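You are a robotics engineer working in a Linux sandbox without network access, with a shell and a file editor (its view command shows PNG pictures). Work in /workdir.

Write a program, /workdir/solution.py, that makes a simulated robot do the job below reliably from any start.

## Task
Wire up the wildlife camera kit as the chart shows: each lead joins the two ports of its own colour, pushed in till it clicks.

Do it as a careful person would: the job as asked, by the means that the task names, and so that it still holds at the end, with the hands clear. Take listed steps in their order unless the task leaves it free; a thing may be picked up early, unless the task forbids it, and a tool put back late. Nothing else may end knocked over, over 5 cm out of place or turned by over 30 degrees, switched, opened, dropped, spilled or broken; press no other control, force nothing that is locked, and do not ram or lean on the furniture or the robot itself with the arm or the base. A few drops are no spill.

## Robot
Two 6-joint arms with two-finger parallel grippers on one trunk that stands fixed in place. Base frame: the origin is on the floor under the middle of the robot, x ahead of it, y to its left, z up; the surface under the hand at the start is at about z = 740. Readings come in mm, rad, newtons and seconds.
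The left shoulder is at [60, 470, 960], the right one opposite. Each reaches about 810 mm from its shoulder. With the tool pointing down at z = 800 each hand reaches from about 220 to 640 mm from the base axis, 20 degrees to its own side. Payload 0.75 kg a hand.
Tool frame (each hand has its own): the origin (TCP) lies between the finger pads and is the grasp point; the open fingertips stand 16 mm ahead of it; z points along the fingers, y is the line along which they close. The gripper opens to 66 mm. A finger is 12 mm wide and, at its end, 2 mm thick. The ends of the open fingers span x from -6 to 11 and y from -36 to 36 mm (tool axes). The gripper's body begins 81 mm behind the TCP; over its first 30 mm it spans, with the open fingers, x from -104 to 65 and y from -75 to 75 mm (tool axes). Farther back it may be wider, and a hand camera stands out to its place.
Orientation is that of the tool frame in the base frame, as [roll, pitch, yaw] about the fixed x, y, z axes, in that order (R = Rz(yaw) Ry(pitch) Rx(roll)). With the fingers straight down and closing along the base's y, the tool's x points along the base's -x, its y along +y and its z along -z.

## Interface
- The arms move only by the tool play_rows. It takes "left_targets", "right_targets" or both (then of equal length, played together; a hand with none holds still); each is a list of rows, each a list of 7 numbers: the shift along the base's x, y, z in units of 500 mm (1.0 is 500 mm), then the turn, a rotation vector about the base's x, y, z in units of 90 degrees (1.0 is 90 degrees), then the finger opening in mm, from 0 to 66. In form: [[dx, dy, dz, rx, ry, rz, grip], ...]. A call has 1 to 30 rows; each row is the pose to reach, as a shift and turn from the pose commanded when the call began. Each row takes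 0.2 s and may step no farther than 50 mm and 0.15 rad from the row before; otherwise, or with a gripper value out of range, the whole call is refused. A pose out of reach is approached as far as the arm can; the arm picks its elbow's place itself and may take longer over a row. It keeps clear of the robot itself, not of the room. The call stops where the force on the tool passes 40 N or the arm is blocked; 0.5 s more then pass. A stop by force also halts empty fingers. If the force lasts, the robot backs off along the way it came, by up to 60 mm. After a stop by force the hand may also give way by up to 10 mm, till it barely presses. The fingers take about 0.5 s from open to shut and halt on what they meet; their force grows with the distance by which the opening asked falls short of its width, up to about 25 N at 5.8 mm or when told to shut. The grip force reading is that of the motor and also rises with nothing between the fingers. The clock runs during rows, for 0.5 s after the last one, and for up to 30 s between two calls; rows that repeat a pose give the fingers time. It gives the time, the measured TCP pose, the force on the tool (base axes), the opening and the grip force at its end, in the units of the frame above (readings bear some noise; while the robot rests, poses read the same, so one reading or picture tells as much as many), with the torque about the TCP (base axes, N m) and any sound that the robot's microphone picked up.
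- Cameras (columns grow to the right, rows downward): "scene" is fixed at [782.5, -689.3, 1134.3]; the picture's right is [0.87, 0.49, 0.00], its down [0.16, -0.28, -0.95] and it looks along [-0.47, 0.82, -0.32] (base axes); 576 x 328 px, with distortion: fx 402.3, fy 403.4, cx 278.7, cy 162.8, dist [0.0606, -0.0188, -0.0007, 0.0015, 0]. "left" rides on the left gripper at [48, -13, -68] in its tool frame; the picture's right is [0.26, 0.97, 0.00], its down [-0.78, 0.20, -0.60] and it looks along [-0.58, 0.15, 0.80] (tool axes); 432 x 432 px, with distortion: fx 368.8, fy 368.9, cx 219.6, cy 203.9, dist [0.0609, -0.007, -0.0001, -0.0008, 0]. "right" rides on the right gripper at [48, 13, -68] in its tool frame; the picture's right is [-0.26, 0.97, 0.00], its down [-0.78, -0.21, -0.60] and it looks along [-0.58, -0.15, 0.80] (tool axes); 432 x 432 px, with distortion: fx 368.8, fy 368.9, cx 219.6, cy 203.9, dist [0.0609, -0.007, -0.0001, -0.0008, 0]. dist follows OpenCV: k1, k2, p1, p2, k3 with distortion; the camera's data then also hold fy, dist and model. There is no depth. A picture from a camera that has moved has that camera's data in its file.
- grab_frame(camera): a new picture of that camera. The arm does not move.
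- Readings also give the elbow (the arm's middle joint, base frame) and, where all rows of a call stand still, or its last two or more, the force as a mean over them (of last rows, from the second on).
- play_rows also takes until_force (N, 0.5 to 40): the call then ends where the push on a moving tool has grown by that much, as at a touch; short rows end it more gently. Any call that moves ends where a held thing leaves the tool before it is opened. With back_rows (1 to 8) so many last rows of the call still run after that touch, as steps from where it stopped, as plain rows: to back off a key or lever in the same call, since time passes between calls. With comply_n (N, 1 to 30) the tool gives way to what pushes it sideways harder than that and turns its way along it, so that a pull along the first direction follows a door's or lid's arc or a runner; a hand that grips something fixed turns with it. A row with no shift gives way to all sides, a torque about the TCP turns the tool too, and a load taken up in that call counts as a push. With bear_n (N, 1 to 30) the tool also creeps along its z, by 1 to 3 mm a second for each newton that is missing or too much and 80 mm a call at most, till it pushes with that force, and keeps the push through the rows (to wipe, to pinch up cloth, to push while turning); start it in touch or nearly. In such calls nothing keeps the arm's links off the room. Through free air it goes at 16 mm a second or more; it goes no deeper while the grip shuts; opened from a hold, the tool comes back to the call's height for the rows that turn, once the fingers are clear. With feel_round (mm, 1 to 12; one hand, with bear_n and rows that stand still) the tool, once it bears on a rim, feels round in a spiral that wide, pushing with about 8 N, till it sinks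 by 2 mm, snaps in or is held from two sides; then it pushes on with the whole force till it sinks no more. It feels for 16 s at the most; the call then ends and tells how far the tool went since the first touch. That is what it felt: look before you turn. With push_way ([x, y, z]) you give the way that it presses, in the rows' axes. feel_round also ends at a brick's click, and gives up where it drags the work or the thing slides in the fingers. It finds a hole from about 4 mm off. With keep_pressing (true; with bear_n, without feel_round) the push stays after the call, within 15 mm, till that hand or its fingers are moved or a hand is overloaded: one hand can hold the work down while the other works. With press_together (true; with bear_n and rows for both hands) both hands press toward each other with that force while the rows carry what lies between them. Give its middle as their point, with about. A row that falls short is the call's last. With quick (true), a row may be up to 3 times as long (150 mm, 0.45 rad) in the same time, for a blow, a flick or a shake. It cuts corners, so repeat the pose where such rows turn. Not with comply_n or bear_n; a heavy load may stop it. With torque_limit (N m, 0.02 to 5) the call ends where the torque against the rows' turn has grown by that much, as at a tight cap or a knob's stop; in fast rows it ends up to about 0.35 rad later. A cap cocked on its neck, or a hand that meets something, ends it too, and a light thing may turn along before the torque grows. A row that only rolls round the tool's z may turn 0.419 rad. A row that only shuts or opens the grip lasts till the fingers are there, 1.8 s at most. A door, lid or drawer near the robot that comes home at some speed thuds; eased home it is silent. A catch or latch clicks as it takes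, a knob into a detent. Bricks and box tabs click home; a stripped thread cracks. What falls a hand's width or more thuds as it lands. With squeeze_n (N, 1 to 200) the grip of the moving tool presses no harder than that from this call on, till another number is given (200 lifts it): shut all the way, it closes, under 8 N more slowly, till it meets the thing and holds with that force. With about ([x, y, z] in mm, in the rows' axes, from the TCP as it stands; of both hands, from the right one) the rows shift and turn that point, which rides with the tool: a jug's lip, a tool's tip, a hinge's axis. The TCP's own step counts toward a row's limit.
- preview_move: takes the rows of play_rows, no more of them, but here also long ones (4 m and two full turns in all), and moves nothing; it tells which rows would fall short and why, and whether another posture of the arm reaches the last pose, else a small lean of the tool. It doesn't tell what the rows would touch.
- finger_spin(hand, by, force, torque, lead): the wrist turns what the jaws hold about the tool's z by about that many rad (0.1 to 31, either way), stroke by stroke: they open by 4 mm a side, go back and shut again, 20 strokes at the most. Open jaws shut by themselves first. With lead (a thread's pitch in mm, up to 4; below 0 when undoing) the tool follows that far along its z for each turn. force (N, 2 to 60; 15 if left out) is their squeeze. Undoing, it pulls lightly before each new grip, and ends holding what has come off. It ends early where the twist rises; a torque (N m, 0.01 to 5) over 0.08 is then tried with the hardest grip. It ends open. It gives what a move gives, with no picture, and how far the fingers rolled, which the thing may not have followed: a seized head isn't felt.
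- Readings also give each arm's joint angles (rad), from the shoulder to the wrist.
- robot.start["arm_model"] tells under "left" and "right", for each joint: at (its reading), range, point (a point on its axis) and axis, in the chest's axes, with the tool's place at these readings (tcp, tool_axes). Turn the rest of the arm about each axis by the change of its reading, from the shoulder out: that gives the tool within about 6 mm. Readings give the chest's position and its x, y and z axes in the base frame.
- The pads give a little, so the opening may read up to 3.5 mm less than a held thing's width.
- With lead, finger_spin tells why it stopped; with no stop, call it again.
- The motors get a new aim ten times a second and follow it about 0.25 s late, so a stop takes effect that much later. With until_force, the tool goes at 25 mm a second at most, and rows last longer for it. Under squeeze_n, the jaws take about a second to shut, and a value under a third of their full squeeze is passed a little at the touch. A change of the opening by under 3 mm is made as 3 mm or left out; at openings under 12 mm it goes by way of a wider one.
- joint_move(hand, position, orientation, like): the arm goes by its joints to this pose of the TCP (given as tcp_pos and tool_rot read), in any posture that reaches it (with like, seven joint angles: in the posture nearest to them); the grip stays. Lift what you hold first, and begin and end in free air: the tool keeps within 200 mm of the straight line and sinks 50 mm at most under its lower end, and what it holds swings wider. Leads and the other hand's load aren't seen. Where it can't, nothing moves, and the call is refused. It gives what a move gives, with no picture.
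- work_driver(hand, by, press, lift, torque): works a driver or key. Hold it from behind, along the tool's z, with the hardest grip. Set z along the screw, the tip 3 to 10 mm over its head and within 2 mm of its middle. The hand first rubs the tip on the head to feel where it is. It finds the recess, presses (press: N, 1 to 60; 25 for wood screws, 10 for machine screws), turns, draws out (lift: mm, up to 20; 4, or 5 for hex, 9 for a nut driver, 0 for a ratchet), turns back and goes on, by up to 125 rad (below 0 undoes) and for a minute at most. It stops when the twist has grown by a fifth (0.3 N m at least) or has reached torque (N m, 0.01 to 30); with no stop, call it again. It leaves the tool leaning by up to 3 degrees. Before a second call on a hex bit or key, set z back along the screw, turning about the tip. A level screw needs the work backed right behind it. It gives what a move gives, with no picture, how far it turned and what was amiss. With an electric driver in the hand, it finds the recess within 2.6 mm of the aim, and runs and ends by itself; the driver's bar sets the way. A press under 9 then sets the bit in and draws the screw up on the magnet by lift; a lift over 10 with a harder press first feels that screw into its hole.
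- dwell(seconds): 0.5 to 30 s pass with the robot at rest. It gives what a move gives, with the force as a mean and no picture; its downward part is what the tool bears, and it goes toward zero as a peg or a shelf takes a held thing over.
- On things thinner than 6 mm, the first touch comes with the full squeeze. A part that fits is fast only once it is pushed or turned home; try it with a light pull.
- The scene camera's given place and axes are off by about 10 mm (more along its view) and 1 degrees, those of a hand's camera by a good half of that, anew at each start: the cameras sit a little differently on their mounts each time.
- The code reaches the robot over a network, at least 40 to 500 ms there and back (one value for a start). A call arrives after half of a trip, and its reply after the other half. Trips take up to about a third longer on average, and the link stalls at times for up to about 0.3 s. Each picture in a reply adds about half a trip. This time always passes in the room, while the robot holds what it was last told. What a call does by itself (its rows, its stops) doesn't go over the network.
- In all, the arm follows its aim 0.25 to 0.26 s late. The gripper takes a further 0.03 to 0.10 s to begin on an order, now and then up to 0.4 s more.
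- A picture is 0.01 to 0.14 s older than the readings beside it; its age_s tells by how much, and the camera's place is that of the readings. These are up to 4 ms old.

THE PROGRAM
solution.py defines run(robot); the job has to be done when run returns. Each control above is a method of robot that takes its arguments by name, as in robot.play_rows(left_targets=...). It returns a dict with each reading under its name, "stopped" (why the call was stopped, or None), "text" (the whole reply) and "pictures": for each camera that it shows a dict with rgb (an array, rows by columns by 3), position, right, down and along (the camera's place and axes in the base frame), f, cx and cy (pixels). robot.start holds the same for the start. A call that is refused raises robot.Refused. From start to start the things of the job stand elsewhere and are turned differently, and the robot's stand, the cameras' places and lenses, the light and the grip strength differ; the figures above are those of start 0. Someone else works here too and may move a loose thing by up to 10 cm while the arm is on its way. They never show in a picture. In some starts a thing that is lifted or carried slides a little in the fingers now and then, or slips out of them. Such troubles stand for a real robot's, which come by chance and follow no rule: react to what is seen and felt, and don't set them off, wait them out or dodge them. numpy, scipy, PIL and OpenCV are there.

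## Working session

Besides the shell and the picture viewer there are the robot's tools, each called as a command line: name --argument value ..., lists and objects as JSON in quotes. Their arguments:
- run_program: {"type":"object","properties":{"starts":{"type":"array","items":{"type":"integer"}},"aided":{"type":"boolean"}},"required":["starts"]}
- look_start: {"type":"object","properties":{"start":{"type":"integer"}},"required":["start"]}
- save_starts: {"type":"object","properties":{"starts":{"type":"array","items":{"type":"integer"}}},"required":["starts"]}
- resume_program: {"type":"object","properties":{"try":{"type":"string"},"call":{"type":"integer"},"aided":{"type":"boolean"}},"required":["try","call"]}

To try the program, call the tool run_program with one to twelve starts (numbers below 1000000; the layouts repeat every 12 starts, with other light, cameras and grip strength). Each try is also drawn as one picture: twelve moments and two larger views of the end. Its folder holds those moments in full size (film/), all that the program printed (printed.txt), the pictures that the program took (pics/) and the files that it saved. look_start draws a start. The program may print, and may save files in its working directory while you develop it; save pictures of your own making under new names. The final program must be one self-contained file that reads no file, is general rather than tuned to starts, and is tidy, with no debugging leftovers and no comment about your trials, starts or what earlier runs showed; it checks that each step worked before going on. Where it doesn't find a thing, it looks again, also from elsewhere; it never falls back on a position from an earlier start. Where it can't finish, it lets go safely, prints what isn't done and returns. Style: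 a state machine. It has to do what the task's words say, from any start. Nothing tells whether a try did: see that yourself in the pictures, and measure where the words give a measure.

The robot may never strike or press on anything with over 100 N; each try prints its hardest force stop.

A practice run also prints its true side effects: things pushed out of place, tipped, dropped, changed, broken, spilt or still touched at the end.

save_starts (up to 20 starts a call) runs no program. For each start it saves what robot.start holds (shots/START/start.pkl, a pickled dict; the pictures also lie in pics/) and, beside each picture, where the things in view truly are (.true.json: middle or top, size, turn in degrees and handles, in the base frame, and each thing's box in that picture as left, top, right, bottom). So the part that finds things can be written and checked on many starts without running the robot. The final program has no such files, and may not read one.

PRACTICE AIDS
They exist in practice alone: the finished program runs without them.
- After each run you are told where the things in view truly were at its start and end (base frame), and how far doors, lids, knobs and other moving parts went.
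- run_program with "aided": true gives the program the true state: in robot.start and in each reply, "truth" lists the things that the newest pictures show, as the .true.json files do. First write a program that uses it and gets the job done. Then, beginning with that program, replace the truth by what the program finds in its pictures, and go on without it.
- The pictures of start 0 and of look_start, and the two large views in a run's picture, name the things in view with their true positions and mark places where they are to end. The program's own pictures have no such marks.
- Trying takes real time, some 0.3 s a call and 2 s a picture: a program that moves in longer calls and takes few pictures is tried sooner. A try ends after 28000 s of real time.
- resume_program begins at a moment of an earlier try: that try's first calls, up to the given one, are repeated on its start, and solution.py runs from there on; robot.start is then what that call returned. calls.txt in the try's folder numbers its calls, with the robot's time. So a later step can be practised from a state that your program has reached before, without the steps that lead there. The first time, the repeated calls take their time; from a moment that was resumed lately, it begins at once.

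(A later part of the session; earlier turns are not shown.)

```bash
cd /workdir && cat src/40_site.py src/50_room.py
```

```text
# ------------------------------------------------------------------- ports and calibration

VIEW_SLACK = np.repeat([2.0, 0.005], 3)  # what the calibration leaves open in a single view
HAND_SIGMAS = np.r_[0.015, 0.015, 0.02, 0.035, 0.035, 0.035, [7.0] * 3, [0.009] * 3, 0.2]


class Port:
    def __init__(self, colour, p):
        self.colour, self.p = colour, p
        self.sightings = 0
        self.plug = None  # the pose of the plug that is in it, in the port's frame
        self.clicked = False
        self.bottomed = False  # whether that plug has ever been all the way in


class Site:
    """The row of ports. It is estimated together with the errors of both arms and cameras."""

    def __init__(self, hands, origin, yaw):
        self.hands, self.origin, self.yaw = hands, origin, yaw
        self.ports, self.views, self.fingers = [], [], []

    @classmethod
    def from_rings(cls, hands, rings):
        """The row that most of the ring middles lie along, or None if too few agree."""
        rings, best = np.array(rings).reshape(-1, 3), []
        for a, b in itertools.combinations(rings, 2):
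            if distance(a, b) > 200:
                near = rings[np.abs((rings - a) @ unit(np.cross(b - a, UP))) < 25]
                best = max(best, near, key=len)
        if len(best) < 4:
            return None
        origin = best.mean(0)
        normal = np.linalg.svd(best[:, :2] - origin[:2])[2][1]
        normal *= np.sign(normal @ origin[:2])
        return cls(hands, origin, math.atan2(normal[1], normal[0]))

    @property
    def frame(self):
        """On the table under the ports: x into the devices, y along the row."""
        return Pose(self.origin, level(self.yaw)).at_height(TABLE_Z)

    @property
    def row(self):
        return [port for colour in COLOURS for port in self.ports_of(colour)]

    @property
    def complete(self):
        return all(sorted(map(self.in_recorder, self.ports_of(colour))) == [False, True] for colour in COLOURS)

    def in_recorder(self, port):
        return any(0 < distance(port.p, other.p) < 70 for other in self.row)

    def pose_of(self, port):
        return Pose(port.p, level(self.yaw))

    def ports_of(self, colour):
        """The two best seen ports of a colour, the left one first."""
        own = sorted((p for p in self.ports if p.colour == colour), key=lambda p: -p.sightings)
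        return sorted(own[:2], key=lambda port: -self.frame.local(port.p)[1])

    def add_view(self, view):
        """Notes the rings that a view shows."""
        view.rings, view.slack = [], np.zeros(6)
        for colour in COLOURS:
            for middle in find_rings(view, colour):
                if abs(self.frame.local(middle)[0]) > 45:
                    continue
                fit = fit_outline(view, view.strength(colour), ring_outline,
                                  Pose(middle, level(self.yaw)), [30, 30, 30, 0.001, 0.1, 0.15])
                if not fit or fit.share < 0.9 or fit.rms > 0.3 or abs(fit.pose.p[2] - PORT_Z) > 35:
                    continue
                port = next((p for p in self.ports
                             if p.colour == colour and distance(p.p, middle) < 70), None)
                if port is None:
                    port = Port(colour, middle)
                    self.ports.append(port)
                port.sightings += 1
                view.rings.append((port, fit.edges))
        if view.rings:
            self.views.append(view)

    def add_fingers(self, views):
        """Finds the open fingers in views of one hand, which ties its camera to its fingertips."""
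        hand, view = views[0].hand, copy.copy(views[0])
        light = np.percentile([v.rgb.max(2) for v in views], 80, axis=0).astype(np.float32)
        dark = np.maximum(cv2.blur(cv2.dilate(light, np.ones((25, 25))), (9, 9)) - light, 0)
        view.pose, view.bloom, outline = hand.read_mount, 0.0, finger_outline(hand.width)
        _, guess = best_shift(view, -np.log(light + 10), outline, Pose(), grid(*[range(-20, 21, 2)] * 3), 5)
        fit = fit_outline(view, dark, outline, guess, [8, 8, 8, 0.009, 0.009, 0.009], (12, 8, 5, 3, 3))
        if fit and len(fit.edges.points) >= 18:
            self.fingers.append((view, fit.edges))
            hand.mount_error[:3] = -fit.pose.p
            return True
        return False

    def adjust(self, rounds=6):
        """Bundle adjustment over all views so far."""
        count = 28 + 3 * len(self.ports)
        for _ in range(rounds):
            matrix, vector, slacks = np.zeros((count, count)), np.zeros(count), []
            for slope, error in self.prior_terms(count):
                matrix += slope.T @ slope
                vector += slope.T @ error
            for view in self.views:
                slope, own, error = self.view_terms(view, count)
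                inverse = np.linalg.inv(own.T @ own + np.diag(VIEW_SLACK ** -2))
                link, pull = own.T @ slope, own.T @ error + view.slack / VIEW_SLACK ** 2
                matrix += slope.T @ slope - link.T @ inverse @ link
                vector += slope.T @ error - link.T @ inverse @ pull
                slacks.append((view, inverse @ link, inverse @ pull))
            step = -np.linalg.solve(matrix, vector)
            for view, link, pull in slacks:
                view.slack = view.slack - pull - link @ step
            for hand, part in zip(self.hands, step[:26].reshape(2, 13)):
                hand.offsets = hand.offsets + part[:6]
                hand.mount_error = hand.mount_error + part[6:12]
                hand.bloom += part[12]
            self.origin = self.origin + step[27] * self.frame.R[:, 0]
            self.yaw += step[26]
            for port, part in zip(self.ports, step[28:].reshape(-1, 3)):
                port.p = port.p + part
        self.merge_twins()

    def merge_twins(self):
        """A port that was first seen far off its place may have been noted twice."""
        for port, twin in itertools.combinations(list(self.ports), 2):
            if port.colour == twin.colour and distance(port.p, twin.p) < 35 and {port, twin} <= set(self.ports):
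                port.sightings += twin.sightings
                self.ports.remove(twin)
                for view in self.views:
                    view.rings = [(port if seen is twin else seen, edges) for seen, edges in view.rings]

    def prior_terms(self, count):
        """Weighted slopes and errors of what is known without the rings."""
        columns, frame = np.eye(count), self.frame
        for k, hand in enumerate(self.hands):
            values = np.r_[hand.offsets, hand.mount_error, hand.bloom - 0.25]
            yield columns[13 * k:13 * k + 13] / HAND_SIGMAS[:, None], values / HAND_SIGMAS
        for view, edges in self.fingers:
            view.pose, first = view.hand.mount, 13 * self.hands.index(view.hand) + 6
            error, gradient = view.misfit(edges.points, edges)
            slope = -np.hstack([gradient, np.cross(edges.points - view.pose.p, gradient)])
            yield slope @ columns[first:first + 6] / 0.7, error / 0.7
        yield columns[26:28] * [[1], [0.01]], np.zeros(2)
        for k, port in enumerate(self.ports):
            own, (depth, side, _) = columns[28 + 3 * k:31 + 3 * k], frame.local(port.p)
            slope = [frame.R[:, 0] @ own + side * columns[26] - columns[27], own[2], 0.01 * frame.R[:, 1] @ own]
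            weight = 2.0 / (1 + depth ** 2 / 100 + (port.p[2] - PORT_Z) ** 2 / 100)
            yield weight * np.array(slope), weight * np.array([depth, port.p[2] - PORT_Z, 0])

    def view_terms(self, view, count):
        """Weighted slopes (by the shared and by the view's own unknowns) and errors of one view."""
        hand, first = view.hand, 13 * self.hands.index(view.hand)
        hand.place(view)
        view.pose = view.pose.moved(view.slack[:3], view.slack[3:])
        by_hand = np.hstack([hand.chain.jacobian(view.read_q + hand.offsets, view.pose.p),
                             np.kron(np.eye(2), view.tool.R)])
        terms = []
        for port, edges in view.rings:
            points = self.pose_of(port)(edges.points)
            error, gradient = view.misfit(points, edges)
            own = -np.hstack([gradient, np.cross(points - view.pose.p, gradient)])
            slope, column = np.zeros((len(error), count)), 28 + 3 * self.ports.index(port)
            slope[:, first:first + 13] = np.column_stack([own @ by_hand, np.ones_like(error)])
            slope[:, 26] = np.cross(points - port.p, gradient)[:, 2]
            slope[:, column:column + 3] = gradient
            weight = 1 / math.sqrt(0.4 ** 2 + np.mean(error ** 2))
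            terms.append((weight * slope, weight * own, weight * error))
        return [np.concatenate(part) for part in zip(*terms)]


# --------------------------------------------------------------------------------- clearance

PLATE_X, PLATE_Z = 175.5, 836.0  # front edge and top of the plate that carries the arms
CARRY_Z = TABLE_Z + 75.0  # a TCP this high is clear of the leads, also of those plugged in

# The slabs of each device, about its port: from depth, height to depth, height; width, thickness.
DEVICES = {"yellow": [(0, 32, 60, 32, 76, 64), (1, 72, 72, 110, 112, 5)],
           "red": [(0, 36.5, 85, 36.5, 66, 73)],
           "blue": [(0, 31, 60, 31, 76, 62), (22, 62, 62, 111, 100, 10)],
           "green": [(0, 60, 60, 60, 76, 120), (-10, 121, 70, 121, 86, 6)]}
RECORDER_SLAB = (0, 33, 120, 33, 54, 66)
UNKNOWN_ROW_SLAB = (-20, 65, 140, 65, 2000, 130)
CHART_SLAB = (130, 135, 500, 135, 2000, 270)

# A lead that is plugged in at one end lets the hand that holds it get no farther from there.
Tether = namedtuple("Tether", "anchor length")


def loft(*sections):
    """Points on the skin between cross sections (z, least x, most x, least y, most y)."""
    def spaced(first, last):
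        return np.linspace(first, last, math.ceil(np.abs(np.subtract(last, first)).max() / 10) + 1)

    return np.concatenate([part for a, b in zip(sections, sections[1:]) for z, x0, x1, y0, y1 in spaced(a, b)
                           for part in (grid(spaced(x0, x1), (y0, y1), [z]), grid((x0, x1), spaced(y0, y1), [z]))])


@functools.lru_cache(maxsize=None)
def hand_points(side, opening):
    """Points on the fingers, their rail, the cameras and the wrist, in the tool frame."""
    finger = loft((16, -1.3, 8.6, 0, 2), (-40, -22, 21, 0, 25), (-52, -28, 25, 0, 27), (-76, -22, 19, 0, 27))
    finger += [0, max(opening, 2 * BODY[1]) / 2, 0]
    camera = (-22, -4) if side == "left" else (4, 22)
    return np.concatenate([finger, finger * [1, -1, 1],
                           loft((-77, -27, 17, -75, 75), (-102, -27, 17, -75, 75)),
                           loft((-66, 43, 60, *camera), (-86, 43, 60, *camera)),
                           loft((-88, -42, -27, -20, 20), (-95, -104, -27, -22, 22), (-140, -104, -35, -22, 22)),
                           loft((-102, -35, 35, -35, 35), (-HAND_LENGTH, -35, 35, -35, 35))[::3]])


def plate_gap(points):
    beyond = np.column_stack([points[:, 0] - PLATE_X, points[:, 2] - PLATE_Z])
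    return np.min(np.linalg.norm(np.maximum(beyond, 0), axis=1) + np.minimum(beyond.max(1), 0))


class Room:
    """What a hand must keep clear of, and the ways around it."""

    def __init__(self, site, busy_port=None, tether=None):
        self.site, self.tether, self.boxes = site, tether, []
        self.add_slab(site.frame, *CHART_SLAB)
        if not site.complete:
            self.add_slab(site.frame, *UNKNOWN_ROW_SLAB)
        for port in site.row:
            for slab in [RECORDER_SLAB] if site.in_recorder(port) else DEVICES[port.colour]:
                self.add_slab(site.pose_of(port).at_height(TABLE_Z), *slab)
            if port.plug and port is not busy_port:
                self.boxes.append((site.pose_of(port) @ port.plug.stepped([-5, 0, 0]), BODY + [5, 0, 0]))

    def add_slab(self, frame, x0, z0, x1, z1, width, thickness):
        pose = frame.stepped([(x0 + x1) / 2, 0, (z0 + z1) / 2], [0, -math.atan2(z1 - z0, x1 - x0), 0])
        self.boxes.append((pose, np.array([math.hypot(x1 - x0, z1 - z0), width, thickness]) / 2))

    def gap(self, points):
        """The least distance of points from the devices, the chart and the plate."""
        least, middle = plate_gap(points), points.mean(0)
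        radius = distance(points, middle).max()
        for pose, half in self.boxes:
            if np.linalg.norm(np.maximum(np.abs(pose.local(middle)) - half, 0)) - radius < min(least, 40):
                beyond = np.abs(pose.local(points)) - half
                gaps = np.linalg.norm(np.maximum(beyond, 0), axis=1) + np.minimum(beyond.max(1), 0)
                least = min(least, gaps.min())
        return least

    def margin(self, hand, q, opening, load=NO_POINTS):
        """How much room a hand has, with points of its load, at these joint angles."""
        own, tool = hand_points(hand.side, round(opening)), hand.chain.pose(q)
        points = tool(np.concatenate([own, load]))
        # The robot refuses poses that by its own readings would touch the plate.
        as_read = plate_gap(hand.chain.pose(q - hand.offsets)(own)) + 2
        slack = self.tether.length - distance(tool.p, self.tether.anchor) + 10 if self.tether else math.inf
        return min(self.gap(points), as_read, points[:, 2].min() - TABLE_Z + 15, slack)

    def margin_at(self, hand, tool, opening, load=NO_POINTS):
        """The same for a pose; nothing if the arm does not reach it with something to spare."""
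        q = hand.chain.inverse(tool, spare=0.06)
        return -math.inf if q is None else self.margin(hand, q, opening, load)

    def clearing(self, pose):
        """The pose, moved level to the open part of the table."""
        inward = self.site.frame.R[:, 0]
        for _ in range(8):
            pose = pose.moved(-max(0, self.site.frame.local(pose.p)[0] + 100) * inward)
            pose = pose.moved([max(0, PLATE_X + 110 - pose.p[0]), 0, 0])
        return pose

    def ways(self, now, goal):
        """Lists of poses that lead to a goal, the plainest first."""
        if min(now.p[2], goal.p[2]) > CARRY_Z - 5 or distance(now.p[:2], goal.p[:2]) < 30:
            yield [goal]
        for height in CARRY_Z + np.array([0, 45, 95, 150]):
            up, over = (pose.at_height(max(height, pose.p[2])) for pose in (now, goal))
            yield [up, over, goal]
            yield [up, self.clearing(up), self.clearing(over), over, goal]
            yield [self.clearing(up), self.clearing(over), goal]

    def route(self, hand, goal, load=NO_POINTS):
        """Joint angles along the first way to a goal that is clear, or else the clearest."""
        best_lack, best = math.inf, None
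        for *vias, _ in self.ways(hand.pose, goal):
            route = [hand.q]
            for pose in [*map(hand.chain.within_reach, vias), goal]:
                leg = hand.chain.route(route[-1], pose, 25 if len(load) else 36)
                if leg is None:
                    break
                route += leg + leg[-1:] if np.abs(leg[-1] - route[-1]).max() > 0.004 else []
            else:
                lack = self.lack(hand, np.array(route), load)
                if lack < best_lack:
                    best_lack, best = lack, route
                if lack <= 0:
                    break
        if best_lack > 10:
            raise NoWay(f"the {hand.side} hand finds no clear way")
        return best

    def lack(self, hand, route, load):
        """By how much a route is too tight; near its ends it may be as tight as they are."""
        steps = np.concatenate([np.linspace(a, b, 2, endpoint=False) for a, b in zip(route, route[1:])]
                               + [route[-1:]])
        opening = max(hand.opening, hand.width)
        margins = np.array([self.margin(hand, q, opening, load) for q in steps])
        places = np.array([hand.chain.pose(q).p for q in steps])
        wanted = np.minimum(*(margins[end] - 1.5 + 0.12 * distance(places, places[end]) for end in (0, -1)))
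        return np.max(np.minimum(wanted, 18) - margins)

    def viewpoint(self, hand, aim, length, postures):
        """The first pose, out of (heading, tilt) pairs, from which a hand can look at a point."""
        for heading, tilt in postures:
            camera = Pose(R=tool_axes(heading, tilt)) @ hand.mount
            tool = Pose(aim - camera([0, 0, length]), tool_axes(heading, tilt))
            sight = np.linspace(aim, tool(hand.mount.p), 20)
            if plate_gap(sight) > 20 and self.margin_at(hand, tool, 66) > 25:
                return tool
        return None
```

```bash
cd /workdir && cat src/55_plans.py
```

```text
# ---------------------------------------------------------------------------------- planning

PAD = np.array([3.0, 0.0, 9.0])  # where the fingers bear on a plug, in the tool frame
TIP_HEIGHT = 3.0  # of the fingertips over the underside of a plug
GRASP_OPENING = 25.0
PINCH_OPENING = 18.0
HOVER = 42.0
LEAST_MARGIN = 2.0
MOST_PUSH = 30.0  # N
TAIL = grid((-25, -33), (-3, 3), [0])  # the boot and the stiff end of the cable

# Ways of holding a plug to push it in: the fingers' tilt, their place along the body, the cost.
GRIPS = sorted(((math.radians(tilt), along, cost + 0.06 * abs(along + 3))
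                for tilt, cost in ((20, 0), (10, 0.3), (30, 0.5), (0, 0.9), (39, 1.6), (46, 2.6))
                for along in (-3, -8, 3, 9)), key=lambda grip: grip[2])
# Ways of entering a port: the roll about the pin, the slant of the first touch, and the cost.
ENTRIES = sorted(((math.radians(roll), math.radians(slant), 0.04 * abs(roll) + 0.1 * abs(slant))
                  for roll in range(-45, 46, 15) for slant in (0, 15, -15)), key=lambda entry: entry[2])
# Postures for merely moving a lead: tilt, roll, half a turn or none, and the cost.
POSTURES = sorted(((math.radians(tilt), math.radians(roll), half, abs(tilt - 5) / 35 + abs(roll) / 8 + half / 10)
                   for tilt in (0, 15, -15, 30, -30, 42) for roll in (0, 8, -8, 16, -16, 23, -23)
                   for half in (0, math.pi)), key=lambda posture: posture[3])

Entry = namedtuple("Entry", "roll slant cost")
# The handle is the frame of a plug or of a stretch of cable, and the grip is the tool in that
# frame. The goal is a port, or the pose in which the handle is to be put down.
Plan = namedtuple("Plan", "hand handle grip goal cost tether", defaults=[None])


def grip_pose(tilt, along, roll=0.0, half=0.0, height=TIP_HEIGHT):
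    """The tool in the frame of a plug that it grips."""
    R = turn([roll, 0, 0]) @ tool_axes(half, tilt)
    tips = grid((-1.3, 8.6), (-GRASP_OPENING / 2, GRASP_OPENING / 2), [16]) @ R.T
    pad = R @ PAD
    return Pose([along - pad[0], -pad[1], height - 6 * abs(roll) - BODY[2] - tips[:, 2].min()], R)


def pinch_pose(tilt, roll, half):
    """The tool in the frame of a stretch of cable, with a fingertip on the table."""
    R = turn([roll, 0, 0]) @ tool_axes(half, tilt)
    tips = grid((-1.3, 8.6), (-PINCH_OPENING / 2, PINCH_OPENING / 2), [16]) @ R.T
    return Pose([*-tips.mean(0)[:2], TABLE_Z - CABLE_Z - tips[:, 2].min()], R)


def hover_pose(tool, height=HOVER):
    return tool.stepped([0, 0, -height])


def entering(colour, depth, roll, slant=0.0):
    """A plug in its port's frame, with the tip that deep; a slant fades as the pin goes in."""
    slant *= np.clip(1 - depth / (0.35 * PIN[colour]), 0, 1)
    return Pose(R=level(slant)).stepped([depth - BODY[0] - PIN[colour], 0, 0], [roll, 0, 0])


def roll_of(plug):
    return math.atan2(plug.R[2, 1], plug.R[2, 2])


def holding_depth(colour):
    """From this depth on a plug stays in its port without the hand."""
    return 0.55 * PIN[colour]


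def tightness(margin):
    return math.inf if margin < LEAST_MARGIN else max(0.0, 20 / (margin + 1) - 1.25)


def cheapest(plans):
    return min(filter(None, plans), key=lambda plan: plan.cost, default=None)


class Planner:
    """Chooses hands, grips and postures that reach and keep clear, with the ports as they are now."""

    def __init__(self, site, hands):
        self.site, self.hands = site, hands
        self.room = Room(site)
        self.clutter = NO_POINTS  # what lies on the table besides the plug at work
        self.known_grips = {}

    # ---- plugging in

    def stroke(self, room, hand, port, held, depths, roll, slant=0.0):
        """The margins of a hand at these depths of its plug, up to the first that is too tight."""
        margins = []
        for depth in depths:
            tool = self.site.pose_of(port) @ entering(port.colour, depth, roll, slant) @ held.inverse()
            margins.append(room.margin_at(hand, tool, 0, held(TAIL)))
            if margins[-1] < LEAST_MARGIN:
                break
        return margins

    def weakness(self, hand, port):
        """By how much a hand falls short of the hardest push that a port may need."""
        return max(0.0, MOST_PUSH - hand.chain.most_push(port.p, self.site.frame.R[:, 0]))

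    def entry(self, hand, port, held, limit=math.inf):
        """The best way into a port for a plug held like this, or None."""
        best, pin = Entry(None, None, limit), PIN[port.colour]
        for roll, slant, cost in ENTRIES:
            cost += self.weakness(hand, port) / 3
            if cost >= best.cost:
                break
            depths = (-5, 0.35 * pin, holding_depth(port.colour) + 1, pin)
            margins = self.stroke(self.room, hand, port, held, depths, roll, slant)
            # Where the hand has no room to push the plug home, it takes a second grip.
            cost += min(tightness(min(margins)), tightness(min(margins[:3])) + 4)
            if cost < best.cost:
                best = Entry(roll, slant, cost)
        return best if best.cost < limit else None

    def grips_for(self, port):
        """The hands and grips that serve for a port, each with what it costs more than the best."""
        if port not in self.known_grips:
            least, found = math.inf, []
            for (tilt, along, cost), hand in itertools.product(GRIPS, self.hands):
                entry = self.entry(hand, port, grip_pose(tilt, along).inverse(), least + 6 - cost)
                if entry:
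                    found.append((cost + entry.cost, hand, tilt, along))
                    least = min(least, cost + entry.cost)
            self.known_grips[port] = sorted(((cost - least, *grip) for cost, *grip in found),
                                            key=lambda grip: grip[0])
        return self.known_grips[port]

    def grasp_cost(self, hand, tool, opening=GRASP_OPENING, room=None):
        room = room or self.room
        margin = room.margin_at(hand, tool, opening)
        if margin >= LEAST_MARGIN:
            margin = min(margin, room.margin_at(hand, hover_pose(tool), opening))
        return tightness(margin - 1)

    def crowded(self, handle, along, inner, outer):
        """Whether anything lies where the fingers come down beside a handle."""
        x, y, _ = np.abs(handle.local(self.clutter) - [along, 0, 0]).T
        return ((x < 8) & (y > inner) & (y < outer)).sum() > 3

    def pick(self, plug, port, limit=math.inf, rolls=(0, 8, -8, 16, -16), count=None):
        """The best way to take a lying plug to a port, or None."""
        best = Plan(None, plug, None, port, limit)
        for base, hand, tilt, along in self.grips_for(port)[:count]:
            base += 3 * self.crowded(plug, along, 6, 16)
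            for roll in np.radians(rolls):
                cost, grip = base + 6 * abs(roll), grip_pose(tilt, along, roll)
                if cost < best.cost:
                    cost += self.grasp_cost(hand, plug @ grip)
                    best = min(best, Plan(hand, plug, grip, port, cost), key=lambda plan: plan.cost)
        return best if best.hand else None

    def regrip(self, port):
        """The best way to take hold of a plug that is part way in, or None."""
        room, pin, plans = Room(self.site, port), PIN[port.colour], []
        depth = port.plug([BODY[0] + pin, 0, 0])[0]
        depths = np.linspace(min(depth, pin), pin, 5)
        rolls = [roll for roll in roll_of(port.plug) + np.radians((0, 90, -90)) if abs(roll) < 1]
        for roll, (tilt, along, cost), hand in itertools.product(rolls, GRIPS, self.hands):
            plug = self.site.pose_of(port) @ entering(port.colour, depth, roll)
            grip = grip_pose(tilt, along, height=0.0)
            cost += abs(roll) + self.grasp_cost(hand, plug @ grip, room=room)
            if cost < math.inf:
                margins = self.stroke(room, hand, port, grip.inverse(), depths, roll)
                clear = [margin for margin in margins if margin >= LEAST_MARGIN]
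                if len(clear) > 1:
                    cost += tightness(min(clear)) + 6 * (len(depths) - len(clear)) + self.weakness(hand, port)
                    plans.append(Plan(hand, plug, grip, port, cost))
        return cheapest(plans)

    # ---- moving a lead to where its plug can be taken

    def tether(self, colour, length=0.0):
        """What holds back a hand that has a lead at this length from its loose end, if anything."""
        return next((Tether(self.site.pose_of(port)([-40, 0, 0]), SPAN[colour] - 25 - length)
                     for port in self.site.ports_of(colour) if port.plug), None)

    def spots(self):
        """Points all over the open part of the table."""
        middle = self.site.frame.local(np.mean([port.p for port in self.site.row], 0))[1]
        spots = self.site.frame(grid(np.arange(-80, -201, -30), middle + np.arange(-360, 361, 40), [0]))
        return spots[spots[:, 0] > PLATE_X + 50]

    def best_drop(self, hand, grip, drops, ports, tether, limit=math.inf, halfway=False):
        """The cost and the pose of the best of these (cost, handle, plug) drops.

        A drop is good if the plug can then be taken to one of the ports. With halfway, it will
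        also do if only this hand can take it.
        """
        best, rated = (limit, None), []
        for cost, handle, plug in drops:
            x, y, _ = np.abs(plug.local(self.clutter)).T
            depth = self.site.frame.local(plug.p)[0]
            if -190 < depth < -65 and not (tether and distance(handle.p, tether.anchor) > tether.length - 25):
                rated.append((cost + min(3.0, ((x < 32) & (y < 22)).sum() / 15), handle, plug))
        for cost, handle, plug in sorted(rated, key=lambda drop: drop[0]):
            if cost >= best[0]:
                break
            cost += self.grasp_cost(hand, handle @ grip)
            if cost < best[0]:
                pick = cheapest(self.pick(plug, port, min(3, best[0] - cost), [0], 8) for port in ports)
                if pick:
                    best = (cost + pick.cost, handle)
                elif halfway and cost + 4 < best[0] and any(
                        self.grasp_cost(hand, plug @ grip_pose(0, -3, half=half)) < 1 for half in (0, math.pi)):
                    best = (cost + 4, handle)
        return best

    def put_down(self, hand, grip, plug, ports, limit=math.inf):
        """The cost and the pose of the best place to put down a plug that a hand grips like this."""
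        places = [Pose(spot, level(self.site.yaw + yaw)).at_height(LYING_Z)
                  for spot in self.spots() for yaw in np.radians((0, 45, -45, 90, -90))]
        drops = [(distance(place.p, plug.p) / 200 + abs(wrap(place.heading - plug.heading)) / 3, place, place)
                 for place in places if distance(place.p, plug.p) > 40]
        return self.best_drop(hand, grip, drops, ports, self.tether(ports[0].colour), limit)

    def holds(self, hand, options, opening):
        """The cheapest few of these (cost, handle, grip, ...) that a hand can take, with their full costs."""
        found = []
        for cost, handle, grip, *rest in sorted(options, key=lambda option: option[0]):
            if len(found) >= 3 and cost >= found[2][0]:
                break
            cost += self.grasp_cost(hand, handle @ grip, opening)
            if cost < 9:
                found = sorted(found + [(cost, handle, grip, *rest)], key=lambda hold: hold[0])
        return found[:3]

    def body_holds(self, hand, plug):
        options = []
        for along in (-2, -8, 4, 10):
            # Over a cable that lies in their way the fingers stay higher.
            crowded = self.crowded(plug, along, 6, 16)
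            height, extra = (7.0, 2.0) if crowded else (TIP_HEIGHT, abs(along + 2) / 20)
            options += [(cost + extra, plug, grip_pose(tilt, along, roll, half, height),
                         grip_pose(tilt, along, 0.0, half, height)) for tilt, roll, half, cost in POSTURES]
        return self.holds(hand, options, GRASP_OPENING)

    def shift(self, plug, ports):
        """The best way to take a plug by its body and put it down in a better place, or None."""
        best = Plan(None, plug, None, None, math.inf)
        for hand in self.hands:
            for cost, _, grip, squared in self.body_holds(hand, plug):
                extra, place = self.put_down(hand, squared, plug, ports, best.cost - cost)
                if place:
                    best = Plan(hand, plug, grip, place, cost + extra, self.tether(ports[0].colour))
        return best if best.hand else None

    def tow(self, plug, ports, cable, sure=True):
        """The best way to pinch the cable behind a plug and draw it to a better place, or None.

        Unless the plug is sure to be the lead's end, the cable is drawn no farther from its other end.
        """
        best, options = Plan(None, None, None, None, math.inf), []
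        for piece, length in list(follow_cable(cable, plug))[1::2]:
            extra = length / 70 + 4 * self.crowded(piece, 0, 5, 14)
            options += [(cost + extra, piece, pinch_pose(tilt, roll, half), pinch_pose(tilt, 0, half), length)
                        for tilt, roll, half, cost in POSTURES if abs(roll) < 0.3]
        for hand in self.hands:
            for cost, piece, grip, squared, length in self.holds(hand, options, PINCH_OPENING):
                tether = self.tether(ports[0].colour, length)
                if tether:
                    now = distance(piece.p, tether.anchor) + 25
                    tether = Tether(tether.anchor, max(now, tether.length) if sure else now)
                # The plug trails behind the fingers.
                handles = [pointing(spot, plug.p).at_height(CABLE_Z) for spot in self.spots()
                           if distance(spot, plug.p) > length + 50]
                drops = [(distance(handle.p, piece.p) / 200, handle, handle.stepped([length, 0, 0]).at_height(LYING_Z))
                         for handle in handles]
                extra, drop = self.best_drop(hand, squared, drops, ports, tether, best.cost - cost, halfway=True)
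                if drop:
                    best = Plan(hand, piece, grip, drop @ squared @ grip.inverse(), cost + extra, tether)
        return best if best.hand else None
```

```bash
cd /workdir && sed -n 1,330p src/60_job.py
```

```text
# ----------------------------------------------------------------------------------- the job

TRIES_PER_LEAD = 16
SURELY_IN = 6.0  # a tip that reads deeper than this is in the hole, not against the face
# Where the tip is aimed, across and up from the middle of the hole, one try after the other.
AIMS = ((0, 0), (0, 0), (0, 1.3), (0, -1.3), (1.2, 0), (-1.2, 0), (0, 2.5), (0, -2.5))
# How the plug is rocked, in pitch and yaw, while its pin is stuck.
ROCKS = np.radians(((2, 0), (-2, 0), (0, 1.5), (0, -1.5), (4, 0), (-4, 0), (2, 1.5), (-2, -1.5),
                    (-2, 1.5), (2, -1.5), (6.5, 0), (-6.5, 0)))


class Job:
    """The state machine. Each state is a method that returns the next one."""

    def __init__(self, robot):
        self.robot = robot
        self.hands = [Hand(robot, side) for side in SIDES]
        self.site = self.room = self.planner = None
        self.hand = None  # the hand at work; the other one rests
        self.colour = self.port = None  # the lead and the port at work
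        self.held = None  # the pose of the plug in that hand, in the tool frame
        self.mouth = None  # the pose of that port as that hand sees it
        self.plan = self.entry = None  # how the lead is taken, and how the port is entered
        self.order = COLOURS
        self.views = {hand: [] for hand in self.hands}
        self.plugs = {colour: [] for colour in COLOURS}  # loose plugs as last seen
        self.cables = dict.fromkeys(COLOURS, NO_POINTS)  # points of the cables as last seen
        self.hints = {colour: [] for colour in COLOURS}  # where lost plugs are likely to be
        self.tries = Counter()  # steps begun, by lead
        self.used = Counter()  # steps begun since a plug last went in, by lead and kind
        self.doubted = []  # ports that have to be looked at
        self.inspections = 0

    def work(self):
        state = self.find_row
        after_trouble = {self.find_row: self.report, self.calibrate: self.park, self.overview: self.choose,
                         self.recover: self.free_hand, self.free_hand: self.park, self.park: self.report}
        while state:
            try:
                state = state()
            except (Setback, self.robot.Refused) as trouble:
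                print(f"Setback in {state.__name__}: {trouble}")
                state = after_trouble.get(state, self.recover)

    # ---- moving and looking

    def rest_pose(self, hand):
        return Pose([260, math.copysign(450, hand.chain.shoulder[1]), 1050], tool_axes(0, 0))

    def use(self, hand):
        """Takes the other hand to its rest, and this one too if a stop has put it out of step."""
        if self.hand and not (self.hand is hand and hand.in_step):
            self.hand.follow(self.room.route(self.hand, self.rest_pose(self.hand)))
            self.hand.swing_to(self.rest_pose(self.hand))
        self.hand = hand

    def travel(self, hand, goal, opening):
        self.use(hand)
        if abs(opening - hand.opening) > 1:
            # The fingers open only where there is room for it.
            if self.room.margin(hand, hand.q, opening) < 10:
                hand.follow(self.room.route(hand, hand.chain.within_reach(
                    self.room.clearing(hand.pose.at_height(max(hand.pose.p[2], CARRY_Z + 45))))))
            hand.opening = opening
        hand.follow(self.room.route(hand, goal))

    def carry_to(self, goal):
        points = np.concatenate([plug_points(self.colour), TAIL])
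        self.hand.follow(self.room.route(self.hand, goal, self.held(points)))

    def look_with(self, hand, aim, length, postures):
        """A view of a point, or None if the hand cannot get one."""
        tool = self.room.viewpoint(hand, aim, length, postures)
        if tool is None:
            return None
        try:
            self.travel(hand, tool, 66)
        except NoWay:
            return None
        return hand.look()

    def look_at(self, aim, length, postures):
        """The same with the nearer hand, or with the one at work if that is not much farther."""
        hands = sorted(self.hands, key=lambda h: distance(h.chain.shoulder, aim) - 150 * (h is self.hand))
        return next(filter(None, (self.look_with(hand, aim, length, postures) for hand in hands)), None)

    def scan(self, aim):
        """Looks down at a place on the table and notes the loose plugs and the cables there."""
        aim = np.array([max(aim[0], PLATE_X + 70), aim[1], TABLE_Z])
        view = self.look_at(aim, 320, [(self.site.yaw + swing, tilt) for tilt in (-0.35, -0.15, 0.05, 0.3)
                                       for swing in (0, 0.6, -0.6, 1.2, -1.2)])
        if view is None:
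            return
        hidden = cv2.dilate(sum(finger_shadows(view, view.hand.width)), np.ones((31, 31)))

        def in_sight(points, margin):
            return view.shows(view.project(points), margin) & (sample(hidden, view.project(points)) == 0)

        for colour in COLOURS:
            found = [fit.pose for fit in find_plugs(view, colour, lambda spot: self.is_loose(view, spot))]
            kept = [plug for plug in self.plugs[colour] if not in_sight(plug(plug_points(colour)), 20).all()
                    and all(distance(plug.p, new.p) > 25 for new in found)]
            self.plugs[colour] = (found + kept)[:len(self.open_ports(colour))]
            old, new = self.cables[colour], find_cable(view, colour, self.plugs[colour])
            new = new[self.site.frame.local(new)[:, 0] < -3]
            self.cables[colour] = np.concatenate([old[~in_sight(old, 8)], new[in_sight(new, 8)]])

    def is_loose(self, view, spot):
        """Whether something seen at this spot lies on the table, rather than being in a port."""
        raised = view.at_height(view.project(spot), PORT_Z - 5)
        stubs = [self.site.pose_of(port)(port.plug([-20, 0, 0])) for port in self.site.row if port.plug]
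        return (-260 < self.site.frame.local(spot)[0] < -6 and spot[0] > PLATE_X
                and all(distance(raised, stub) > 30 for stub in stubs))

    def table_spots(self, near):
        """Places from which to search the table, the nearest to a point first."""
        middle = self.site.frame.local(np.mean([port.p for port in self.site.row], 0))[1]
        spots = self.site.frame(grid([-125], middle + np.arange(-320, 321, 160), [0]))
        return sorted(spots, key=lambda spot: distance(spot, near))

    def open_ports(self, colour):
        return [port for port in self.site.ports_of(colour) if not port.plug]

    def lose_track(self, hints=()):
        """The lead at work may have moved, so its loose plugs have to be found anew."""
        colour, fresh = self.colour, [*hints, *(plug.p for plug in self.plugs[self.colour])]
        stale = [hint for hint in self.hints[colour] if all(distance(hint, spot) > 80 for spot in fresh)]
        self.hints[colour], self.plugs[colour], self.cables[colour] = (fresh + stale)[:3], [], NO_POINTS

    def grasp(self, sight):
        """Closes a hand on a plug as planned, and sights the plug again on the way down."""
        hand, plug, grip = self.plan[:3]
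        self.travel(hand, hover_pose(plug @ grip), GRASP_OPENING + 5)
        for height in (HOVER, 16, 0, 0, 0):
            tool = hover_pose(plug @ grip, height)
            if height == 16:
                hand.settle(tool, 1.5)
            elif height == 0:
                if hand.pose.local(tool.p)[2] > 9:
                    hand.go(hover_pose(tool, 6))
                hand.go(tool, free=False)
            plug = sight(hand.look(), plug, 21 if height == HOVER else 5)
            if plug is None:
                raise Setback(f"the {self.colour} plug is not where it was seen")
            hand.opening = GRASP_OPENING
            if self.room.margin_at(hand, plug @ grip, hand.opening) < 0:
                raise Setback(f"there is no room to grasp the {self.colour} plug")
            error = np.abs(plug.R.T @ (plug(grip.p) - hand.pose.p))
            if (error < (3.5, 2.5, 2)).all():
                break
        if (error > (6, 4.5, 4.5)).any():
            raise Setback(f"the fingers did not get round the {self.colour} plug")
        held = hand.pose.inverse() @ plug
        hand.grip(0)
        # The pads centre the body and set it square between them.
        along, across = unit(held.R[:, 0] * [1, 0, 1]), [0, np.sign(held.R[1, 1]), 0]
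        self.held = Pose(held.p * [1, 0, 1], np.column_stack([along, across, np.cross(along, across)]))
        self.check_width()

    def lift(self):
        """Grasps a lying plug and lifts it off the table."""
        self.grasp(self.sight_lying)
        self.plugs[self.colour].remove(self.plan.handle)
        self.lose_track()
        self.room = Room(self.site, tether=self.planner.tether(self.colour))
        self.hand.go(self.hand.chain.within_reach(hover_pose(self.hand.pose, 30)))
        self.check_width()

    def set_down(self, place):
        tool = place.moved(2 * UP) @ self.held.inverse()
        self.carry_to(tool.moved(30 * UP))
        self.hand.go(tool.moved(8 * UP))
        self.hand.go(tool, free=False)

    def sight_lying(self, view, plug, reach):
        """The pose of a plug that lies flat on the table, or else on something, near a guess."""
        steps = np.linspace(-reach, reach, 15)
        shifts, turns = grid(steps, steps, [0]), grid([0], [0], steps[::2] / 50)
        flat = Pose(plug.p, level(math.atan2(plug.R[1, 0], plug.R[0, 0])))
        fit = track_plug(view, self.colour, flat, sum(finger_shadows(view, view.hand.width)),
                         (shifts, turns, (8, 8, 2, 0.01, 0.01, 0.2)), (shifts, turns, (8, 8, 4, 0.2, 0.2, 0.2)))
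        return fit and fit.pose

    def sight_plugged(self, view, plug, reach):
        """The pose of a plug that is in the port at work, near a guess."""
        mouth, sideways = self.site.pose_of(self.port), (-2, 0, 2)
        plug = mouth.stepped([mouth.local(plug.p)[0], 0, 0], [roll_of(mouth.inverse() @ plug), 0, 0])
        shifts, turns = grid(np.linspace(-reach, reach, 21), sideways, sideways), grid(np.arange(-3, 4) / 4, [0], [0])
        fit = track_plug(view, self.colour, plug, sum(finger_shadows(view, view.hand.width), ring_shadow(view, mouth)),
                         (shifts, turns, (8, 1.5, 1.5, 0.3, 0.003, 0.003)))
        return fit and fit.pose

    def check_width(self):
        if not 11 < self.hand.width < 16.2:
            raise Setback(f"the {self.colour} plug is not squarely in the fingers")

    def check_hold(self):
        """Looks at the plug in the hand, which may have slid; gives the view."""
        self.check_width()
        view, steps = self.hand.look(), np.linspace(-12, 12, 13)
        hidden = finger_shadows(view, 2 * BODY[1])[0] + ring_shadow(view, self.site.pose_of(self.port))
        fit = track_plug(view, self.colour, view.tool @ self.held, hidden,
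                         (np.zeros((1, 3)), np.zeros((1, 3)), (0.7, 0.3, 0.7, 0.01, 0.008, 0.008)),
                         (grid(steps, [0], steps), grid([0], steps / 24, [0]), (6, 0.3, 4, 0.01, 0.2, 0.008)))
        if fit:
            self.held = view.tool.inverse() @ fit.pose
        return view

    def hand_shadow(self, view):
        """What the fingers and the plug between them hide."""
        plug = view.shadow((view.tool @ self.held)(plug_points(self.colour)))
        return cv2.dilate(sum(finger_shadows(view, 2 * BODY[1]), plug), np.ones((7, 7)))

    def sight_port(self, view, sigma):
        """Measures the hole in a view of the hand that holds the plug."""
        mouth = track_ring(view, self.colour, self.mouth, sigma, self.hand_shadow(view))
        self.mouth = mouth or self.mouth
        return mouth is not None

    def tool_at(self, depth, across=0.0, up=0.0, rock=(0, 0)):
        plug = entering(self.colour, depth, self.entry.roll, self.entry.slant)
        pivot = max(0, depth - 4)
        mouth = self.mouth.stepped([pivot, across, up], [0, *rock]).stepped([-pivot, 0, 0])
        return mouth @ plug @ self.held.inverse()

    @property
    def tip(self):
        """The tip of the held plug in the frame of the port."""
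        return self.mouth.local((self.hand.pose @ self.held)([BODY[0] + PIN[self.colour], 0, 0]))

    def stands(self, view):
        """A few poses before the port in which there is room and the ring shows past the hand."""
        hidden, rim = self.hand_shadow(view), self.mouth(RING_RADIUS * CIRCLE)
        load, rated = self.held(np.concatenate([plug_points(self.colour), TAIL])), []
        for spot in grid((-24, -16, -10, -6), range(-18, 19, 6), (-12, -6, 0, 8)):
            tool = self.tool_at(*spot)
            pixels = view.project(view.tool(tool.local(rim)))
            seen = np.mean(view.shows(pixels) & (sample(hidden, pixels) < 0.5))
            rated.append((np.linalg.norm(spot[1:]) / 80 - spot[0] / 400 - min(seen, 0.7)
                          + tightness(self.room.margin_at(self.hand, tool, 0, load)) / 10, tool))
        return [tool for cost, tool in sorted(rated, key=lambda pair: pair[0])[:4] if cost < math.inf]

    def let_go(self):
        """Opens the fingers and draws them back."""
        hand = self.hand
        hand.relax()
        hand.grip(GRASP_OPENING)
        self.held = None
        ways_out = [hand.pose.stepped([0, 0, -30], [0, 0, 0]).moved(shift)
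                    for shift in (np.zeros(3), -12 * self.site.frame.R[:, 0], 12 * UP, [12, 0, 0])]
        hand.go(max(map(hand.chain.within_reach, ways_out),
                    key=lambda tool: min(12, self.room.margin_at(hand, tool, hand.opening))))

    # ---- states: getting to know the table

    def find_row(self):
        """Looks round from high up till the row of ports is in sight."""
        rings = []
        for k, (x, y, heading, tilt) in enumerate((
                (300, 190, -0.6, 0.1), (290, 190, 0.1, 0.0), (260, 250, 0.7, -0.1), (330, 300, -0.9, 0.3),
                (240, 150, 0.0, 0.3), (400, 250, 0.0, 0.3), (380, 380, 0.6, 0.2))):
            for hand, sign in zip(self.hands, (1, -1)):
                with contextlib.suppress(self.robot.Refused):
                    hand.swing_to(Pose([x, sign * y, 1000], tool_axes(sign * heading, tilt)))
                self.views[hand].append(hand.look())
                rings += [ring for colour in COLOURS for ring in find_rings(self.views[hand][-1], colour)]
            self.site = Site.from_rings(self.hands, rings)
            if self.site and k > 0:
                break
        for hand in self.hands:
            hand.swing_to(self.rest_pose(hand))
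        if not self.site:
            raise Setback("the ports are not in sight")
        for view in itertools.chain(*self.views.values()):
            self.site.add_view(view)
        self.site.adjust()
        return self.calibrate

    def calibrate(self):
        """Takes both hands along the row, to find every port and the errors of arms and cameras."""
        postures = itertools.cycle(((0.5, 0.45, 210), (-0.5, 0.05, 240), (0.0, 0.3, 170),
                                    (0.6, 0.0, 230), (-0.55, 0.45, 200)))
        for sweep in range(3):
            for hand, sign in zip(self.hands, (1, -1)):
                for side in sign * (np.arange(-540, 541, 90) + 30 * sweep):
                    self.view_row(hand, self.site.frame([0, side, PORT_Z - TABLE_Z]), postures)
                if all(view.hand is not hand for view, _ in self.site.fingers):
                    self.site.add_fingers(self.views[hand])
                self.site.adjust()
            if self.site.complete and len(self.site.fingers) == 2:
                break
        if not self.site.complete:
            raise Setback("not all eight ports are in sight")
        return self.overview

    def view_row(self, hand, aim, postures):
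        site = self.site
        if min(distance(port.p, aim) for port in site.row) > (70 if site.complete else 170):
            return
        swing, tilt, length = next(postures)
        self.room = Room(site)
        view = self.look_with(hand, aim, length, [(site.yaw + s, t) for t in (tilt, 0.25, 0.0, 0.5, -0.25)
                                                  for s in (swing, 0, -swing)])
        if view:
            self.views[hand].append(view)
            site.add_view(view)
            site.adjust(3)

    def overview(self):
        self.room, self.planner = Room(self.site), Planner(self.site, self.hands)
        for spot in self.table_spots(self.site.frame([0, math.copysign(900, self.hand.pose.p[1]), 0])):
            self.scan(spot)
        # The leads nearest to the devices come first, before plugs and cables hang over them.
        self.order = sorted(COLOURS, key=lambda colour: -max(
            (self.site.frame.local(plug.p)[0] for plug in self.plugs[colour]), default=-300))
        return self.choose

    # ---- states: plugging in

    def choose(self):
        """Decides on the next step for the first lead that is not done."""
        todo = [colour for colour in self.order if self.tries[colour] < TRIES_PER_LEAD
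                and not all(port.clicked for port in self.site.ports_of(colour))]
        if not todo and self.inspections < 3:
            self.doubted, self.inspections = self.site.row, self.inspections + 1
        if self.doubted:
            return self.inspect
        if not todo:
            return self.park
        self.colour = colour = min(todo, key=lambda colour: self.tries[colour] // 8)
```

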